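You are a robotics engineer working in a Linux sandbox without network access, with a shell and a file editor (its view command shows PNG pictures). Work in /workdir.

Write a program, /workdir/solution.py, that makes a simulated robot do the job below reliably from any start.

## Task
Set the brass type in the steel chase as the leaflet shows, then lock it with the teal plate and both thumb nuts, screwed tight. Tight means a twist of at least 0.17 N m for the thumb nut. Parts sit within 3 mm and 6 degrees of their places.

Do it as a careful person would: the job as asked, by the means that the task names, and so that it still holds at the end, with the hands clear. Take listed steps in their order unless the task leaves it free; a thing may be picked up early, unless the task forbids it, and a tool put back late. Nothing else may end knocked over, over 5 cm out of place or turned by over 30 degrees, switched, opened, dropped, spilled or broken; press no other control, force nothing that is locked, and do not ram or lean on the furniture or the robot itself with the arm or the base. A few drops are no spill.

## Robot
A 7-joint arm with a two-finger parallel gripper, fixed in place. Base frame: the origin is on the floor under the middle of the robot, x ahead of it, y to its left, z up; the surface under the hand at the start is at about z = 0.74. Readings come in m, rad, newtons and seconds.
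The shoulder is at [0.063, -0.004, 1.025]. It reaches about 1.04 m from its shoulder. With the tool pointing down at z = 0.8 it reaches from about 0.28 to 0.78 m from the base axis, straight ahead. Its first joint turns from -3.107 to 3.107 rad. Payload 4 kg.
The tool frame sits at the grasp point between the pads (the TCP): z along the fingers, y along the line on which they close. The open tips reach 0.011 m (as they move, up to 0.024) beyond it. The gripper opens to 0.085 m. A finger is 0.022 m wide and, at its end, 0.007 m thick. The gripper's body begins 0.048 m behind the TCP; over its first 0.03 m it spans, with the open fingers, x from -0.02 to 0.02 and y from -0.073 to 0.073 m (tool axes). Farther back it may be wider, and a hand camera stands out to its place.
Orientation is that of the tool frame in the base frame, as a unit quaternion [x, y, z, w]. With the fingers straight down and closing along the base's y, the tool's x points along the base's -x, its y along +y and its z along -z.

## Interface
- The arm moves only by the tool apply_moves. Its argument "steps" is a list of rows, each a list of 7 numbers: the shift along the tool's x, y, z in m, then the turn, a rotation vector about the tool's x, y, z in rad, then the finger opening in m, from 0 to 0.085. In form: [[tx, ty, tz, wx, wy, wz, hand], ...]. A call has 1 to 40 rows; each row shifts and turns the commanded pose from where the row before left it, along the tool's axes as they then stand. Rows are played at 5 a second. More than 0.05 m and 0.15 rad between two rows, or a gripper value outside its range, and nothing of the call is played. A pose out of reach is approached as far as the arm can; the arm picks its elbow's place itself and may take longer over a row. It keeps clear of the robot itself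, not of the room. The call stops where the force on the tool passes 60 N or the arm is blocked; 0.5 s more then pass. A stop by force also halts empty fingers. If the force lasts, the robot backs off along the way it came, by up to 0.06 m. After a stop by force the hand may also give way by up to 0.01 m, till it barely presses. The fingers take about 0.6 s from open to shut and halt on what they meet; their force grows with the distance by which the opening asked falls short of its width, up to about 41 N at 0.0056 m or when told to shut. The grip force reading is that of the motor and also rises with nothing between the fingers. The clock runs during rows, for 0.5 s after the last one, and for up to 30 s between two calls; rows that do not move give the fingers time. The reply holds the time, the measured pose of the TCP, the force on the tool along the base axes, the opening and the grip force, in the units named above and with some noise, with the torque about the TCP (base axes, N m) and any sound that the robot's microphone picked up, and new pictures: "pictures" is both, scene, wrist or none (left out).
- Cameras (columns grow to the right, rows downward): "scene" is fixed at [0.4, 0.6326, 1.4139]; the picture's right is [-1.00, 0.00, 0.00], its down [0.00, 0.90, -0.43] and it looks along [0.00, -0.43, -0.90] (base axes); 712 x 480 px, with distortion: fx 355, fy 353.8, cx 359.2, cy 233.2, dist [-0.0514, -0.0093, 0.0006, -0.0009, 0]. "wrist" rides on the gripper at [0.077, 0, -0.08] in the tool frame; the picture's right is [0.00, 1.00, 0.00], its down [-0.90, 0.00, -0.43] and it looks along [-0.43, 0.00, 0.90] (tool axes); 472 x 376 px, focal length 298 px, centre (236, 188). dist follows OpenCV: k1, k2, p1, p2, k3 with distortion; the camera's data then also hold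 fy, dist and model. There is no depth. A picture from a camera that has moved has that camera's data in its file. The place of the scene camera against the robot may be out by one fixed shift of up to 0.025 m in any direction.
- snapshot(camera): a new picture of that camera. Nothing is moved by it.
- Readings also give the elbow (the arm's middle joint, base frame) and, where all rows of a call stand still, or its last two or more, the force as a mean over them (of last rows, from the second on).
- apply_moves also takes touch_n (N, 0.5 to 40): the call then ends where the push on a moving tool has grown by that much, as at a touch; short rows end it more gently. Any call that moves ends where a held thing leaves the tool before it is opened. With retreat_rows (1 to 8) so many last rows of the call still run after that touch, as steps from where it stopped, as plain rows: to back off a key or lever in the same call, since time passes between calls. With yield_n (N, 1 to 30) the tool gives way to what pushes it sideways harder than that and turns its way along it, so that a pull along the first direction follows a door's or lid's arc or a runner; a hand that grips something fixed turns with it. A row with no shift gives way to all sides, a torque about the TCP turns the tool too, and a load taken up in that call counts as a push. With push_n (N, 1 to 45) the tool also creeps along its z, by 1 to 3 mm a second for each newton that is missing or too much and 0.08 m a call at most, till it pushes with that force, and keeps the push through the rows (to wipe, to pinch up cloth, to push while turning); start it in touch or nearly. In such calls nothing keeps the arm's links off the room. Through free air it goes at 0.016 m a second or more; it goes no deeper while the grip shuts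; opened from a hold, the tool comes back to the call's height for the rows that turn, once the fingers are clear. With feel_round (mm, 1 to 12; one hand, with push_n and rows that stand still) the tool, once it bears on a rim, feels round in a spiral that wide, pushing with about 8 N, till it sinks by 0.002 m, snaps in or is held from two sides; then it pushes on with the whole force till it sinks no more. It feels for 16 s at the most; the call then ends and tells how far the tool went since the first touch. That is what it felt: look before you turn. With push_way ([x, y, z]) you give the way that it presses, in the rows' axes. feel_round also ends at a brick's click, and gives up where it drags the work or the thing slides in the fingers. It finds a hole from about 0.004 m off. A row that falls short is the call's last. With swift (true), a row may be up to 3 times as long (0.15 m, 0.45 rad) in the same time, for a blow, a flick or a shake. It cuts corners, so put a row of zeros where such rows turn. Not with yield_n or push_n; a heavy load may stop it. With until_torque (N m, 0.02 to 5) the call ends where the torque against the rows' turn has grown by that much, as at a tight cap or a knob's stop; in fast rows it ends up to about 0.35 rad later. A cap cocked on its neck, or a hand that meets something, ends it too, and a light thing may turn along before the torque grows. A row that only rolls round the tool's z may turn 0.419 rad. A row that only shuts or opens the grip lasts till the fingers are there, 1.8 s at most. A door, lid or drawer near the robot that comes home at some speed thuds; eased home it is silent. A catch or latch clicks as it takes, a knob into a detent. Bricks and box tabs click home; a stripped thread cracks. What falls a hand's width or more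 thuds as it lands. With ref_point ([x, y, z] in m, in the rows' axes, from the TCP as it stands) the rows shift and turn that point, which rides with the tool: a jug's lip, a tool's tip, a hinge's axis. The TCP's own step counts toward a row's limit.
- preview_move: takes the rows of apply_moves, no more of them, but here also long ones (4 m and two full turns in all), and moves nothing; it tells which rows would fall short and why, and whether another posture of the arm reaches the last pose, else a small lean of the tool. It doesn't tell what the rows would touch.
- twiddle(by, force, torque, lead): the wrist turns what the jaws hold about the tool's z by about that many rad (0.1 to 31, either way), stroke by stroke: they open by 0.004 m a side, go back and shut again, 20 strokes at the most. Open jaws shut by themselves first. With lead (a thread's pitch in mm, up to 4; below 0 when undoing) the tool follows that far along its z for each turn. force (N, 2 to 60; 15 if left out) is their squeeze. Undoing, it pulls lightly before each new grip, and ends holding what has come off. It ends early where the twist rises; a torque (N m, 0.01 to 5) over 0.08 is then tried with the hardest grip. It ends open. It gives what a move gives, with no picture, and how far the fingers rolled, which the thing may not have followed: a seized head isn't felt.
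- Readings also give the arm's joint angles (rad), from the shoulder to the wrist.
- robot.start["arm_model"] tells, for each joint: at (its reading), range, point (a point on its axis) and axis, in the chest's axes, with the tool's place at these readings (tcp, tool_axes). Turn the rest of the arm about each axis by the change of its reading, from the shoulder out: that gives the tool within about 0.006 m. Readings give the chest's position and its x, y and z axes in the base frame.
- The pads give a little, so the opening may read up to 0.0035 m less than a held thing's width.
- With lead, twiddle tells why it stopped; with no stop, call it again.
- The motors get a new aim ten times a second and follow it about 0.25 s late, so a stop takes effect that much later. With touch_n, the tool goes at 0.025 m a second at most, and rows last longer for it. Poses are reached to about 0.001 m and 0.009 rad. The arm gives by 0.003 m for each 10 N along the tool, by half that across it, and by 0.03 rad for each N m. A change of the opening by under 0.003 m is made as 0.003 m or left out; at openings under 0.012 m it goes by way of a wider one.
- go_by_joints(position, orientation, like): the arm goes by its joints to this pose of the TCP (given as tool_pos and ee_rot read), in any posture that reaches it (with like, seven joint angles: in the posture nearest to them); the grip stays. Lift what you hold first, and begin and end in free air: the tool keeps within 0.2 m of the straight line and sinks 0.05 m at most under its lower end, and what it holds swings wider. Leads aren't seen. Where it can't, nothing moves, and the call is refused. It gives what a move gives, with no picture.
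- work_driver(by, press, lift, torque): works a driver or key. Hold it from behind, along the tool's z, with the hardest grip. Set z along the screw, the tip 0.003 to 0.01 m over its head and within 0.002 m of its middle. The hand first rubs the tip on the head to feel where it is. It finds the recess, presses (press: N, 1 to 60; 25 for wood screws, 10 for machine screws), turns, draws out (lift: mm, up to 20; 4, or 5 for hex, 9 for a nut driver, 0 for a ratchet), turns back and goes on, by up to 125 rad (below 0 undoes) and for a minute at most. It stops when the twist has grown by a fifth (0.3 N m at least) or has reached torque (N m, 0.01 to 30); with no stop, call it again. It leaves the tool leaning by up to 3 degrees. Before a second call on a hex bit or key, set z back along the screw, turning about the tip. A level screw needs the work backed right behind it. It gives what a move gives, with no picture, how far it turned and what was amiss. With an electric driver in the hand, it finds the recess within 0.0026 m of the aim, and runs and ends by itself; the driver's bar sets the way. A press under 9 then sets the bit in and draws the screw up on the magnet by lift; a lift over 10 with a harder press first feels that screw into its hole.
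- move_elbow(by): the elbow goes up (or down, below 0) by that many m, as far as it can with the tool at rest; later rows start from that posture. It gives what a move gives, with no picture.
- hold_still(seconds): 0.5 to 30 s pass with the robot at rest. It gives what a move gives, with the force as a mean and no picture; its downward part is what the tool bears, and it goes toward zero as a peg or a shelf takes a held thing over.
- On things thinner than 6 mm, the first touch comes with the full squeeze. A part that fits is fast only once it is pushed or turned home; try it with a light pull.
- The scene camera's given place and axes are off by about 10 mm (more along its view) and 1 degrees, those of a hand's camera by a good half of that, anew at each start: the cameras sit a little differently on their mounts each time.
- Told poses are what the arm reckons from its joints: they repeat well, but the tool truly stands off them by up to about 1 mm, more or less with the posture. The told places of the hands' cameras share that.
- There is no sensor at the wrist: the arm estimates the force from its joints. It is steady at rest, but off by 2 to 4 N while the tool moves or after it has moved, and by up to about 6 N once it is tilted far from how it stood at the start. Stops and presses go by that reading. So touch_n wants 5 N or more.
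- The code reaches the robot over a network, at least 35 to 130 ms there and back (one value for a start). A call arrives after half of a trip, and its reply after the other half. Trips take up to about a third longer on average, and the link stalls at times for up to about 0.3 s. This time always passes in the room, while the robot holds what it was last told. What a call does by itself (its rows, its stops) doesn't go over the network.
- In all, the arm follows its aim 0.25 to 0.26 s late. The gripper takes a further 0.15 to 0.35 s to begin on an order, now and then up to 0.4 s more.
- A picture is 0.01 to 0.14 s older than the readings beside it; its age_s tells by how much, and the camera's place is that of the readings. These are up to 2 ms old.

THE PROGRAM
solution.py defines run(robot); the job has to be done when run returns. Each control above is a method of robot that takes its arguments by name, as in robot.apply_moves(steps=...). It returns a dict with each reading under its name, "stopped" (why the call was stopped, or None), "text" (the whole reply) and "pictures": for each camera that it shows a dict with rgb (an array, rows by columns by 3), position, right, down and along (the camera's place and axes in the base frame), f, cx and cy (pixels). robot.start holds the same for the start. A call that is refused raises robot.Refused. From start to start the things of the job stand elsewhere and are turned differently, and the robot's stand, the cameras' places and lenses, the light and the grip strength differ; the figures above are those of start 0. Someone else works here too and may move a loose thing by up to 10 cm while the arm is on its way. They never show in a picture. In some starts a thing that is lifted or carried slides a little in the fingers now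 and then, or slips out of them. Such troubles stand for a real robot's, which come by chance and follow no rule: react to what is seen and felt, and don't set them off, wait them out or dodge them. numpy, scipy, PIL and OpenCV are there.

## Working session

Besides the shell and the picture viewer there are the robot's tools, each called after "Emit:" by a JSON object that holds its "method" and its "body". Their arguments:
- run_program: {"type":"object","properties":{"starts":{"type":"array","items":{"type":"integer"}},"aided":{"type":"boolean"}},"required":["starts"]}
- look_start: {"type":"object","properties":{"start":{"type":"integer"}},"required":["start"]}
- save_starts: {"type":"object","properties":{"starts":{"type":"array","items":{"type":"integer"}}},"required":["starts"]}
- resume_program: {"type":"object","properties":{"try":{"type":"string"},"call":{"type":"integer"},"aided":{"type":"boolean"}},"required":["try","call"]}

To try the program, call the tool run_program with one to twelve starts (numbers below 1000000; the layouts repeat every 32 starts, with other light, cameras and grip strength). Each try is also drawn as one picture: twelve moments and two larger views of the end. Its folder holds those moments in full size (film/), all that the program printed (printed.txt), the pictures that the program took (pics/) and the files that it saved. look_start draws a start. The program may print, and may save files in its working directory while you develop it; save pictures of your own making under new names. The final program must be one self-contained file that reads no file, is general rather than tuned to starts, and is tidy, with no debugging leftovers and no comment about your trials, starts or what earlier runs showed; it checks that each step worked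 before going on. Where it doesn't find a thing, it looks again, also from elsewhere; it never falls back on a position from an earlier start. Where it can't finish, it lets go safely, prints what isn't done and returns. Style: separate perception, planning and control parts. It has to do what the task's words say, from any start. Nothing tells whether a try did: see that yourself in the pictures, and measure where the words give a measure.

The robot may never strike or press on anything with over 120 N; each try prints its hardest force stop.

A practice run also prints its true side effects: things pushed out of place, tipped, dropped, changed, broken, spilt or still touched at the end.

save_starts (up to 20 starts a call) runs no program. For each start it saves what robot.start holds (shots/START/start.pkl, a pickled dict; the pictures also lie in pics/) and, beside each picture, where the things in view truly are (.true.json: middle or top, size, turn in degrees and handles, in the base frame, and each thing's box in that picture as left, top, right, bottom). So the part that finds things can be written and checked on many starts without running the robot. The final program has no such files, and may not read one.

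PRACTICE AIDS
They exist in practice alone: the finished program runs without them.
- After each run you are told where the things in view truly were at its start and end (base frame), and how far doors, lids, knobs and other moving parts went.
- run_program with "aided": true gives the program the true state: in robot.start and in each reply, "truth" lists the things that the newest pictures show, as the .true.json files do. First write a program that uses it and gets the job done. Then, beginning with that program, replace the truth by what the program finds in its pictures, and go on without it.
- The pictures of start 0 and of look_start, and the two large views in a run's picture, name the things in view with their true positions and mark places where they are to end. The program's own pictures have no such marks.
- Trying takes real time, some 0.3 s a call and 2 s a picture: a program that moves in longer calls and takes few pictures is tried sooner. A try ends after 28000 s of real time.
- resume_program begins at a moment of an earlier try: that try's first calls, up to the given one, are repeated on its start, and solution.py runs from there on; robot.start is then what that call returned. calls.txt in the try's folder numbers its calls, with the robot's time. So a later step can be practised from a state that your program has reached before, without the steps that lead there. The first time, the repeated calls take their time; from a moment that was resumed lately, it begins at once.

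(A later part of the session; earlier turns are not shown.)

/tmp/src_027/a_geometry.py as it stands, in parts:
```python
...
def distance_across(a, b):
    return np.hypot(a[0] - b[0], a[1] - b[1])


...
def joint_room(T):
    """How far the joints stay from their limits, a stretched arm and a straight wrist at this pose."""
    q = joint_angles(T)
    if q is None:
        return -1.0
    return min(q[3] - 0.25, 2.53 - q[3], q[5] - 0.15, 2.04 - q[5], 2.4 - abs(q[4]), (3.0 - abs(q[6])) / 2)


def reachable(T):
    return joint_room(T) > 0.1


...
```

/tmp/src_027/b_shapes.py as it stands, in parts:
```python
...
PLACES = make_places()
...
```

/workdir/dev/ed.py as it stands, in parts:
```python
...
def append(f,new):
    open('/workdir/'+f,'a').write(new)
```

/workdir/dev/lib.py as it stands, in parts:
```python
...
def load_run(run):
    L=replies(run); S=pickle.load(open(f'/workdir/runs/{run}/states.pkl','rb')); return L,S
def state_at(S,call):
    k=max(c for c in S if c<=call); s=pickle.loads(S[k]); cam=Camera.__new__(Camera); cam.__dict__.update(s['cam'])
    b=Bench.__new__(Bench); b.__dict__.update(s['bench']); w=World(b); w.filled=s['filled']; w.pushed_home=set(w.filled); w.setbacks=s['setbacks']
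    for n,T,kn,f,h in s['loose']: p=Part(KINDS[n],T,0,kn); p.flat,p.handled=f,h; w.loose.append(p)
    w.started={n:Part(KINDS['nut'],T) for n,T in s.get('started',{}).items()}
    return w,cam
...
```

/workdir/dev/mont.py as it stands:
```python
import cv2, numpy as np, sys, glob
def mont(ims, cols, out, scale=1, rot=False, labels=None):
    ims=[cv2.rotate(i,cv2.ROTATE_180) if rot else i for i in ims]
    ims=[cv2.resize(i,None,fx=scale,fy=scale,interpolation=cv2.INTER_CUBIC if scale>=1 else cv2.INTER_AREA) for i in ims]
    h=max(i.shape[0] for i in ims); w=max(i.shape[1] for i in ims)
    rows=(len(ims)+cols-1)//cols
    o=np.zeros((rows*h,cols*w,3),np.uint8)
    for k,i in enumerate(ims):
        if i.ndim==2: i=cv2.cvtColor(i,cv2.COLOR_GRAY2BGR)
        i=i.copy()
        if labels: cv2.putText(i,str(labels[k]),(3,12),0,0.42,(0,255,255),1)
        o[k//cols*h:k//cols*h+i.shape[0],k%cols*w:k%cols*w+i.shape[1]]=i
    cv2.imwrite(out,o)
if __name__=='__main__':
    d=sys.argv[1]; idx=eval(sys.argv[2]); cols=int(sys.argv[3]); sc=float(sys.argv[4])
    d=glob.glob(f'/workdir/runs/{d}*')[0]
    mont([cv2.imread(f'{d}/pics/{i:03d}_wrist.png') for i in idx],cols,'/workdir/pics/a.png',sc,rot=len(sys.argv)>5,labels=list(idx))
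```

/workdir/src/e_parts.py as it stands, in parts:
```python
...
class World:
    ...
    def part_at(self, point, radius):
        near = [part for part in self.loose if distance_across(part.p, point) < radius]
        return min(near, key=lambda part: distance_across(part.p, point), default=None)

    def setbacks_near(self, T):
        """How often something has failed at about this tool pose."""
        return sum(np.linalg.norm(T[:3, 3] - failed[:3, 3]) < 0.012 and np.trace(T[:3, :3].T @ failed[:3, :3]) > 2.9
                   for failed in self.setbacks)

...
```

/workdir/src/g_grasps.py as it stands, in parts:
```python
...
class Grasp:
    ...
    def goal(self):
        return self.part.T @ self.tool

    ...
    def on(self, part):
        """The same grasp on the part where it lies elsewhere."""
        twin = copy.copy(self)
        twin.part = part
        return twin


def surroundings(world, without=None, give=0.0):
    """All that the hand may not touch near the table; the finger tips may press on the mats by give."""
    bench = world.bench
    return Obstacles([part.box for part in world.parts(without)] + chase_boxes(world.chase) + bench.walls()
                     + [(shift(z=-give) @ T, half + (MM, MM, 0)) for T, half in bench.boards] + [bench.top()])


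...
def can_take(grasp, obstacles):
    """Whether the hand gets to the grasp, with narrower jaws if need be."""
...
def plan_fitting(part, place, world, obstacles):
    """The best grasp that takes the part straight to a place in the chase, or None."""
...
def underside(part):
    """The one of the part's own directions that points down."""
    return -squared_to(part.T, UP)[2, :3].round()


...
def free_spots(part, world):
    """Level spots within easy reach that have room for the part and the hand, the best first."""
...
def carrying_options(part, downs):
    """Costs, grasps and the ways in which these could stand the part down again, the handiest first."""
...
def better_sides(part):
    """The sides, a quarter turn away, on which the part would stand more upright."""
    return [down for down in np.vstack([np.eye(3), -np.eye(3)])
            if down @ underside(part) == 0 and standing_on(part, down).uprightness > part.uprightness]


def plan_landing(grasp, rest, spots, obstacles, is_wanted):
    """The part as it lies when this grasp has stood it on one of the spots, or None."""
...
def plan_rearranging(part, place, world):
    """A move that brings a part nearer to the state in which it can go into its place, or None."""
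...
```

```bash
cd /workdir/dev; grep -v " check .* True\|hover\|let go" ../runs/031_start70/dev.txt | grep -A16 "heart slipped" | cut -c1-200; cat > t88.py <<'E'
from lib import *
L,S=load_run('031_start70'); w,cam=state_at(S,697); part=w.part_at(np.array([.553,.317,0]),.02); place=PLACES[8][1]; world=w
print(part.T.round(2),underside(part),better_sides(part),part.handled,[(q.kind.name,(q.p*1000).round()) for q in w.loose if distance_across(q.p,part.p)<.15])
obstacles, spots = surroundings(world, part), free_spots(part, world)
print(np.array(spots))
options=carrying_options(part, better_sides(part)); print(len(options))
options = [(cost + world.setbacks_near(grasp.goal) - 3 * min(joint_room(grasp.goal), 0.25), grasp, rest) for cost, grasp, rest in options if reachable(grasp.goal)]
options.sort(key=lambda o:o[0]); tk=[(g,r) for _,g,r in options if can_take(g,obstacles)]; print(len(options),len(tk))
for g,r in tk[:12]:
    ends=[]
    e=plan_landing(g,r,spots,obstacles,lambda e:ends.append(e) or False)
    print(g.goal[2,2].round(2),joint_room(g.goal).round(2),(r.T@g.tool)[2,2].round(2),r.uprightness,len(ends),[plan_fitting(e,place,world,obstacles) is not None for e in ends[:5]])
m=plan_rearranging(part,place,w); print(m[1].T.round(2))
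e=m[1]; T=[grasp for _, grasp, _ in carrying_options(e, better_sides(e))[:40]]
print([(joint_room(e.T@g.tool).round(2),can_take(g.on(e),obstacles)) for g in T if joint_room(e.T@g.tool)>.2][:6])
E
python3 t88.py
```

```text
#594  MISHAP the heart slipped out of the fingers
#594  search [583.8 304.  822.4]
#603   found ['T?@[609 310 747] t90f', 'star@[463 274 757] t0f', 'Y@[501 245 757] t0f', 'U@[603 181 755] t16', 'leaf@[566 404 751] t0f']
#603 == place 8 heart cpu 126
#612  examine O?@[481 408 751] t180f -> O@[481 409 749] t90f d [-0.2  0.9 -1.5]
#612 == place 8 heart cpu 129
#621  examine T?@[609 310 747] t90f -> heart@[609 310 747] t90f d [ 0.4 -0.1 -0.2]
#627  took w20.0 [ 0.7  0.  -0.4] [ 0. -0. -0.] F [ 2.1  1.4 -0.4]
#632  put heart@[553 317 753] t90f lean 0
#632 == place 8 heart cpu 131
#638  examine heart@[553 317 753] t90f -> heart@[553 317 753] t90f d [-0.2  0.4 -0. ]
#645  took w20.0 [-0.1  0.  -0.7] [ 0.  -0.2 -0. ] F [ 1.3 -1.3  0.1]
#649  put heart@[553 317 753] t90f lean 0
#649 == place 8 heart cpu 133
#655  examine heart@[553 317 753] t90f -> heart@[554 318 753] t90f d [0.9 0.8 0. ]
#661  took w20.0 [-0.3  0.   0.1] [ 0.  -0.1  0. ] F [1.  0.3 1.1]
#665  put heart@[553 317 753] t90f lean 0
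[[ 0.   -0.64  0.77  0.55]
 [ 0.    0.77  0.64  0.32]
 [-1.    0.    0.    0.75]
 [ 0.    0.    0.    1.  ]] [ 1.  0. -0.] [array([-0., -0., -1.])] 5 [('star', array([463., 274., 757.])), ('Y', array([501., 245., 757.])), ('U', array([603., 181., 755.])), ('leaf', array([566., 404., 751.])), ('O', array([481., 409., 749.])), ('heart', array([553., 317., 753.]))]
[[0.553 0.317 0.745]
 [0.385 0.413 0.739]
 [0.517 0.329 0.745]
 [0.385 0.377 0.739]
 [0.613 0.281 0.739]
 [0.613 0.317 0.739]
 [0.385 0.341 0.739]
 [0.565 0.281 0.745]
 [0.469 0.341 0.745]
 [0.385 0.305 0.739]]
8
1 1
-0.93 0.23 -0.37 1 0 []
[[ 0.   -0.64  0.77  0.55]
 [ 0.    0.77  0.64  0.32]
 [-1.    0.    0.    0.75]
 [ 0.    0.    0.    1.  ]]
[(np.float64(0.23), True)]
```

```bash
cd /workdir; wc -l src/*.py; cat src/g_grasps.py
```

```text
   260 src/a_geometry.py
   173 src/b_shapes.py
   261 src/c_camera.py
   206 src/d_bench.py
   659 src/e_parts.py
   170 src/f_paths.py
   414 src/g_grasps.py
    75 src/h_arm.py
   317 src/i_hand.py
   277 src/j_job.py
  2812 total


# =============================================================================
# Planning: grasps and places to put things down
# =============================================================================

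# How high over a part's foot the finger tips hold it on its way into the chase.
TYPE_HOLD, PLATE_HOLD, NUT_HOLD = 0.011, 0.0058, 0.0028
LEANS = np.radians((0, -12, 12, -22, 22, -32, 32, -40, 40, -50, 50, -58, 58, -68, 68))
LEAST_ROOM = 1.3 * MM


class Grasp:
    """A part's pose, the tool's pose in its frame, its width between the pads and the jaws' spare room.

    excess is what the part is wider than that where the pads meet its edges rather than its faces.
    """

    def __init__(self, part, tips, R, width, cost=0.0):
        self.part, self.width, self.cost = part, width, cost
        self.tool = pose(R, tips - tip_reach(width) * R[:, 2])
        self.spare = 0.012
        self.excess = 0.0

    @property
    def goal(self):
        return self.part.T @ self.tool

    @property
    def opening(self):
        return self.width + self.excess + self.spare

    def turned_over(self):
        """The same grasp, for a part that has proved to lie the other way up."""
        twin = self.on(self.part.turned_over())
        twin.tool = TURN_OVER @ self.tool
        return twin

    def on(self, part):
        """The same grasp on the part where it lies elsewhere."""
        twin = copy.copy(self)
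        twin.part = part
        return twin


def surroundings(world, without=None, give=0.0):
    """All that the hand may not touch near the table; the finger tips may press on the mats by give."""
    bench = world.bench
    return Obstacles([part.box for part in world.parts(without)] + chase_boxes(world.chase) + bench.walls()
                     + [(shift(z=-give) @ T, half + (MM, MM, 0)) for T, half in bench.boards] + [bench.top()])


def approach(T):
    """The way that leads out of a grasp at T: as steeply up as the pads allow."""
    back = UP - (UP @ T[:3, 1]) * T[:3, 1]
    return back / np.linalg.norm(back)


def grasp_room(grasp, T, obstacles):
    """The least room round the hand as it comes to T and shuts."""
    return min(obstacles.clearance(T, hand_shapes(grasp.opening)), obstacles.clearance(T, hand_shapes(grasp.width)),
               obstacles.clearance(pose(p=0.015 * approach(T)) @ T, hand_shapes(grasp.opening)))


def can_take(grasp, obstacles):
    """Whether the hand gets to the grasp, with narrower jaws if need be."""
    if not reachable(grasp.goal) or not reachable(shift(z=0.045) @ grasp.goal):
        return False
    for spare in (0.012, 0.007) if grasp.part.known else (0.015, 0.010):
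        grasp.spare = spare
        if grasp_room(grasp, grasp.goal, obstacles) > LEAST_ROOM:
            return True
    return False


def fitting_grasps(part):
    """The grasps from straight above with which a part that stands flat can go into its place."""
    kind, grasps = part.kind, []
    half = kind.half
    if kind.name == "plate":
        holds, spin, width = [(0, y, PLATE_HOLD) for y in (0, -0.01, 0.01)], np.pi / 2, kind.size[0]
    elif kind.name == "nut":
        holds, spin, width = [(0, 0, NUT_HOLD)], 0.0, kind.size[0]
    else:
        shifts = (0, -0.012, 0.012) if kind.name == "border" else (max(0.0, PAD_HALF + 1.2 * MM - half[0]),)
        holds, spin, width = [(x, 0, TYPE_HOLD) for x in shifts], 0.0, DEPTH
    for T, hold, side in itertools.product(part.poses(), holds, (0, np.pi)):
        if part.flat and part.known and T[2, 2] > 0.99:
            grasps.append(Grasp(part.at(T), hold - half[2] * UP, rot_z(spin + side) @ DOWN, width,
                                100 * np.hypot(*hold[:2]) + 0.3 * (side > 0)))
    return grasps


def plan_fitting(part, place, world, obstacles):
    """The best grasp that takes the part straight to a place in the chase, or None."""
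    grasps = [grasp for grasp in fitting_grasps(part)
              if reachable(world.chase @ place @ grasp.tool) and can_take(grasp, obstacles)]
    return min(grasps, default=None, key=lambda grasp: (
        grasp.cost - 100 * grasp.spare - 300 * min(grasp_room(grasp, grasp.goal, obstacles), 3 * MM)
        - 3 * min(joint_room(grasp.goal), 0.3)))


def pad_cover(kind, tips, R):
    """The area of the part's side that a pad covers, and how far its middle is from the part's."""
    low, high = kind.body
    across = np.nonzero(abs(R[:, 1]) < 0.5)[0]
    cells = (np.indices((12, 12)).reshape(2, -1).T + 0.5) / 12
    if kind.name == "nut":
        low, high = (-0.006, -0.006, low[2]), (0.006, 0.006, high[2])
    low, high = np.array(low), np.array(high)
    window = np.maximum(low, tips - 0.03)[across], np.minimum(high, tips + 0.03)[across]
    points = np.zeros((len(cells), 3))
    points[:, across] = window[0] + cells * (window[1] - window[0])
    local = (points - tips) @ R
    under = (abs(local[:, 0]) < PAD_HALF - MM) & (local[:, 2] < -0.5 * MM) & (local[:, 2] > -0.03)
    if not under.any():
        return 0.0, 0.0
    return under.mean() * np.prod(window[1] - window[0]), np.linalg.norm(points[under].mean(0))


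def underside(part):
    """The one of the part's own directions that points down."""
    return -squared_to(part.T, UP)[2, :3].round()


def loose_grasps(part):
    """Grasps across any two faces that stand about upright, with the hand leaning along them."""
    kind, down, grasps = part.kind, underside(part), []
    twins = [part.at(T) for T in part.poses()[:9]] if kind.name == "nut" and down[2] else [part]
    axes = [k for k in ((1,) if kind.name == "nut" else range(3)) if kind.size[k] < 0.06 and down[k] == 0]
    least_area = (40 if min(kind.size) < 0.013 else 90) * MM ** 2
    asides = [a for a in np.array((0, -4, 4, -8, 8, -15, 15, -28, 28)) * MM if abs(a) < 0.009 + max(kind.size) / 6]
    for axis, sign, lean, aside in itertools.product(axes, (-1, 1), LEANS, asides):
        y = sign * np.eye(3)[axis]
        z = turn(lean * y) @ down
        R = np.c_[np.cross(y, z), y, z]
        drop = R[:, 0] @ down
        deepest = (abs(down) @ kind.half - 2.3 * MM - PAD_HALF * abs(drop) - aside * drop) / np.cos(lean)
        for deep in np.unique(np.minimum(np.array((6, 3, 0.5, -2, -4)) * MM, deepest)):
            tips = deep * z + aside * R[:, 0]
            area, offset = pad_cover(kind, tips, R)
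            if area > least_area:
                cost = 80 * MM ** 2 / min(area, 220 * MM ** 2) + 50 * offset + 0.4 * (axis == 2) + 0.3 * (axis != 1)
                grasps += [Grasp(twin, tips, R, kind.size[axis], cost) for twin in twins]
    return grasps


def free_spots(part, world):
    """Level spots within easy reach that have room for the part and the hand, the best first."""
    bench = world.bench
    radius = np.linalg.norm(np.sort(part.kind.half)[1:])
    spots = bench.grid(0.012, 0.0).reshape(-1, 3).astype(float)
    spots[:, 2] = bench.ground(spots)
    away = spots - bench.middle
    reach = np.hypot(*(spots - SHOULDER)[:, :2].T)
    good = (away[:, 0] > 0.05 + radius - bench.FRONT) & (away[:, 0] < 0.13) & (abs(away[:, 1]) < 0.42)
    good &= (reach > 0.38) & (reach < 0.66)
    for angle in np.radians(np.arange(0, 360, 30)):
        good &= bench.ground(spots + (radius + 0.008) * level(angle)) == spots[:, 2]
    spots, reach = spots[good], reach[good]
    things = Obstacles([other.box for other in world.parts(part)] + chase_boxes(world.chase))
    room = things.distances(spots + 0.01 * UP).min(1) - radius
    costs = -4 * np.minimum(room, 0.06) + 0.3 * np.linalg.norm(spots - part.p, axis=1) + 0.6 * abs(reach - 0.53)
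    chosen = []
    for k in np.argsort(costs):
        if room[k] > 0.012 and len(chosen) < 10 and all(distance_across(spots[k], s) > 0.035 for s in chosen):
            chosen.append(spots[k])
    return chosen


def standing_on(part, down):
    """The part at the origin's level, with one of its own directions pointing down."""
    R = Rotation.align_vectors([-UP], [down])[0].as_matrix()
    twin = part.at(pose(R, abs(down) @ part.kind.half * UP))
    twin.flat, twin.handled = True, part.handled + 1
    return twin


def carrying_options(part, downs):
    """Costs, grasps and the ways in which these could stand the part down again, the handiest first."""
    options = []
    rests = [standing_on(part, down) for down in downs]
    for grasp, rest in itertools.product(loose_grasps(part), rests):
        T = rest.T @ grasp.tool
        floor = lowest(T, hand_shapes(grasp.width)) if abs(T[2, 1]) < 0.1 else 0.0
        if floor > 1.5 * MM:
            leans = np.arccos(np.minimum([-T[2, 2], -grasp.goal[2, 2]], 1))
            options.append((grasp.cost + leans @ leans - 200 * min(floor, 3 * MM), grasp, rest))
    return sorted(options, key=lambda option: option[0])


def better_sides(part):
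    """The sides, a quarter turn away, on which the part would stand more upright."""
    return [down for down in np.vstack([np.eye(3), -np.eye(3)])
            if down @ underside(part) == 0 and standing_on(part, down).uprightness > part.uprightness]


def plan_landing(grasp, rest, spots, obstacles, is_wanted):
    """The part as it lies when this grasp has stood it on one of the spots, or None."""
    def ease(end):
        T = end.T @ grasp.tool
        return min(joint_room(T), 0.5) - 0.1 * abs(joint_angles(T)[6])

    for spot in spots:
        ends = [rest.at(pose(rot_z(yaw), spot) @ rest.T) for yaw in np.radians(np.arange(0, 360, 20))]
        ends = [end for end in ends if joint_room(end.T @ grasp.tool) > 0.15]
        for end in sorted(ends, key=ease, reverse=True)[:9]:
            if grasp_room(grasp, end.T @ grasp.tool, obstacles) > LEAST_ROOM and is_wanted(end):
                return end
    return None


def edge_options(part):
    """As carrying_options, for a part that stands on a corner: level pads reach below its middle, onto its edges."""
    options = []
    for normal in part.T[:3, :3].T:
        if 0.15 < abs(normal[2]) < 0.7:
            across = level(np.arctan2(normal[1], normal[0]))
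            twin = part.at(squared_to(part.T, across))
            twin.known = False
            for cost, grasp, rest in carrying_options(twin, [underside(twin)]):
                if abs(grasp.goal[:3, 1] @ across) > 0.99 and lowest(grasp.goal, hand_shapes(grasp.width)) < part.p[2]:
                    grasp.excess = max(abs(across @ part.T[:3, :3]) @ part.kind.size - grasp.width, 0.0)
                    options.append((cost + 100 * grasp.excess, grasp, rest))
    return options


def ways_to_carry(part, world):
    """Lists of carrying options with the obstacles that they have to heed, from the best kind to the last resort."""
    obstacles = surroundings(world, part)
    if part.known or part.handled:
        yield carrying_options(part, better_sides(part)), obstacles
    as_it_lies = carrying_options(part, [underside(part)])
    yield as_it_lies, obstacles
    yield as_it_lies, surroundings(world, part, 2.8 * MM)
    if part.kind.name != "plate":
        yield edge_options(part), obstacles


def plan_move(part, world, is_wanted):
    """A grasp and a free spot for a part, stood more upright where that can be done.

    is_wanted judges the part as it would then lie. Returns the grasp and that part, or None.
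    """
    obstacles, spots = surroundings(world, part), free_spots(part, world)
    for options, limits in ways_to_carry(part, world):
        options = [(cost + world.setbacks_near(grasp.goal) - 3 * min(joint_room(grasp.goal), 0.25), grasp, rest)
                   for cost, grasp, rest in options if reachable(grasp.goal) and world.setbacks_near(grasp.goal) < 3]
        options.sort(key=lambda option: option[0])
        takeable = ((grasp, rest) for _, grasp, rest in options if can_take(grasp, limits))
        for grasp, rest in itertools.islice(takeable, 8):
            end = plan_landing(grasp, rest, spots, obstacles, is_wanted)
            if end is not None:
                return grasp, end
    return None


def plan_rearranging(part, place, world):
    """A move that brings a part nearer to the state in which it can go into its place, or None."""
    obstacles, turning = surroundings(world, part), {}

    def is_wanted(end):
        if end.uprightness == 1:
            return not end.known or plan_fitting(end, place, world, obstacles) is not None
        side = tuple(underside(end))
        if side not in turning:
            turning[side] = [grasp for _, grasp, _ in carrying_options(end, better_sides(end))[:40]]
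        grasps = (grasp.on(end) for grasp in turning[side] if joint_room(end.T @ grasp.tool) > 0.2)
        return any(can_take(grasp, obstacles) for grasp in itertools.islice(grasps, 6))

    return plan_move(part, world, is_wanted)


def stroke_starts(part, way, aside, opening):
    """Tool poses from which the hand can move a part along a level way: behind it, or else pressing on its top."""
    shapes, thing = hand_shapes(opening), Obstacles([part.box])
    low, high = part.corners[:, 2].min(), part.corners[:, 2].max()

    def tips_at(height, lean, side):
        T = pose(rot_z(np.arctan2(way[1], way[0]) + side) @ rot_y(lean) @ DOWN, part.p + aside * np.cross(UP, way))
        T[:2, 3] -= tip_reach(opening) * T[:2, 2]
        T[2, 3] += height - lowest(T, shapes)
        return T

    def is_behind(T):
        return all(thing.clearance(shift(z=rise) @ T, shapes) > 4 * MM for rise in (0, 0.012, 0.024))

    heights = np.append(np.arange(low + 2.5 * MM, high - 3 * MM, 2 * MM), high - 2.5 * MM)
    for T in filter(reachable, itertools.starmap(tips_at, itertools.product(heights, LEANS[:9], (0, np.pi)))):
        backed_off = (pose(p=-back * way) @ T for back in np.arange(0.01, 0.12, 3 * MM))
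        yield from itertools.islice(filter(is_behind, backed_off), 1)
    if max(part.kind.size) < 0.03 and not aside:
        for ahead, side in itertools.product((3, 6, 9), (np.pi / 2, -np.pi / 2)):
            yield pose(p=ahead * MM * way) @ tips_at(high - 2 * MM, 0.0, side)


def plan_stroke(part, way, aside, distance, obstacles):
    """The tool poses at the start and end of a level push on a part, and the jaws' opening; or None."""
    opening = 0.03 if max(part.kind.size) > 0.05 and not aside else 0.004
    for start in stroke_starts(part, way, aside, opening):
        path = [shift(z=rise) @ start for rise in (0.045, 0.02)]
        path += [pose(p=along * way) @ start for along in np.linspace(0, distance + 5 * MM, 12)]
        if all(reachable(T) and obstacles.clearance(T, hand_shapes(opening)) > LEAST_ROOM for T in path):
            return start, path[-1], opening
    return None


def pushed(part, way, aside, distance):
    """The motion that a level push gives a part; a push aside from its middle turns it."""
    if not aside:
        return pose(p=distance * way)
    beyond = (0.3 * max(part.kind.size)) ** 2 / aside
    pivot, R = part.p - beyond * np.cross(UP, way), rot_z(-np.arctan(distance / (aside + beyond)))
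    return pose(R, pivot - R @ pivot)


def plan_shoving(part, world):
    """For a part that cannot be gripped: a push after which it can be, as plan_stroke gives it; or None."""
    obstacles, body = surroundings(world, part), pack([(np.eye(4), part.kind.half)])
    allowed = np.minimum(obstacles.clearances(part.T, body), 0) - 1.5 * MM
    rest = part.at(squared_to(part.T, UP))
    if part.kind.name == "plate":
        rest.T[:3, :3] = rot_z(heading(part.T @ pose(rot_z(np.pi / 2))) - np.pi / 2)
    grasps = sorted(loose_grasps(rest), key=lambda grasp: grasp.cost)
    grasps = list({grasp.tool[:3, :3].round(2).tobytes(): grasp for grasp in reversed(grasps)}.values())
    sides = [side for T in (rest.T, world.chase) for side in T[:3, :3].T if abs(side[2]) < 0.5]
    ways = [sign * side for side in sides for sign in (1, -1)]
    tries = sum(distance_across(part.p, failed[:3, 3]) < 0.09 for failed in world.setbacks)
    distances = np.roll((0.015, 0.03, 0.05, 0.08, 0.12), -(tries // 2))
    for distance, share, way in itertools.product(distances, (0, 0.6, -0.6), ways):
        aside = share * abs(np.cross(UP, way) @ rest.T[:3, :3]) @ part.kind.half
        path = [pushed(part, way, aside, along) @ part.T for along in np.arange(4 * MM, distance, 4 * MM)]
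        end = rest.at(pushed(part, way, aside, distance) @ rest.T)
        end.T[2, 3] += world.bench.ground(end.corners).max() - end.corners[:, 2].min()
        if (0 < abs(aside) < 0.012 or end.corners[:, 0].min() < world.bench.low[0] + 0.03
                or obstacles.clearance(end.T, body) < -MM
                or any((obstacles.clearances(T, body) < allowed).any() for T in path)
                or not any(can_take(grasp.on(end), obstacles) for grasp in grasps
                           if joint_room(end.T @ grasp.tool) > 0.2)):
            continue
        stroke = plan_stroke(part, way, aside, distance, obstacles)
        if stroke is not None and world.setbacks_near(stroke[0]) < 2:
            return stroke
    return None


def neighbours_of(part, world):
    """The loose parts within a finger's room of a part, the nearest first."""
    body = Obstacles([part.box])
    near = [other for other in world.loose
            if other is not part and body.clearances(np.eye(4), pack([other.box]), 0.04)[0] < 0.03]
    return sorted(near, key=lambda other: distance_across(other.p, part.p))


def plan_clearing(part, world):
    """A move for one of the part's neighbours that makes room round it, or None."""
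    for other in neighbours_of(part, world):
        move = plan_move(other, world, lambda end: distance_across(end.p, part.p) > 0.08)
        if move is not None:
            return other, move
    return None


def plan_loosening(part, world):
    """A push on a part that cannot be gripped, or else on one of its neighbours; or None."""
    return next(filter(None, (plan_shoving(one, world) for one in [part] + neighbours_of(part, world))), None)


def plan_standing_down(held, grasp, tool, world):
    """Where to put a part that is in the hand but cannot go on: on a free spot, or else where it was."""
    rest = standing_on(held, underside(held.at(tool @ held.T)))
    spots = [spot for spot in free_spots(held.at(tool @ held.T), world)
             if all(distance_across(spot, failed[:3, 3]) > 0.03 for failed in world.setbacks)]
    return plan_landing(grasp, rest, spots, surroundings(world), lambda _: True) or grasp.part


def holds_well(held, tipped, grasp):
    """Whether a part sits in the fingers nearly enough as it was meant to; tipped is its pose if it has turned."""
    meant = inverse(grasp.tool)
    along, _, down = held.p - meant[:3, 3]
    tilt = np.arccos(min(tipped[:3, 2] @ meant[:3, 2], 1))
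    return abs(along) < 3 * MM and -2.5 * MM < down < 3 * MM and tilt < np.radians(8)


def in_the_way(number, world):
    """The loose part that lies in or near a place, or None."""
    home = world.in_place(number)
    room = Obstacles([(home.T @ shift(x=0.006), home.kind.half + (0.005, 0.007, 0.03))])
    return next((part for part in world.loose if room.clearance(np.eye(4), pack([part.box])) < 0), None)


def choose_part(kind, world, misses):
    """The loose part that is, or is likeliest to be, of a kind; None if there is none.

    misses are the points at which a close look for that kind has found another.
    """
    wanted = [PLACES[number][0] for number in world.open_places()]
    seen = [part.kind for part in world.loose if part.known]

    def cost(part):
        if part.known and part.kind is kind:
            doubt = 0.0
        elif not part.known and kind.glyph:
            doubt = 2.0 + 2.0 * ((part.kind.name == "border") != (kind.name == "border"))
        elif seen.count(part.kind) > wanted.count(part.kind) or not part.known:
            doubt = 4.0 + 1.5 * sum(distance_across(part.p, point) < 0.02 for point in misses)
        else:
            return np.inf
        failures = sum(distance_across(part.p, failed[:3, 3]) < 0.03 for failed in world.setbacks)
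        effort = 0.5 * (part.uprightness < 1) + 0.3 * (not part.flat) + distance_across(part.p, world.bench.middle)
        return doubt + failures + effort

    part = min(world.loose, key=cost, default=None)
    return part if part is not None and cost(part) < 7 else None
```

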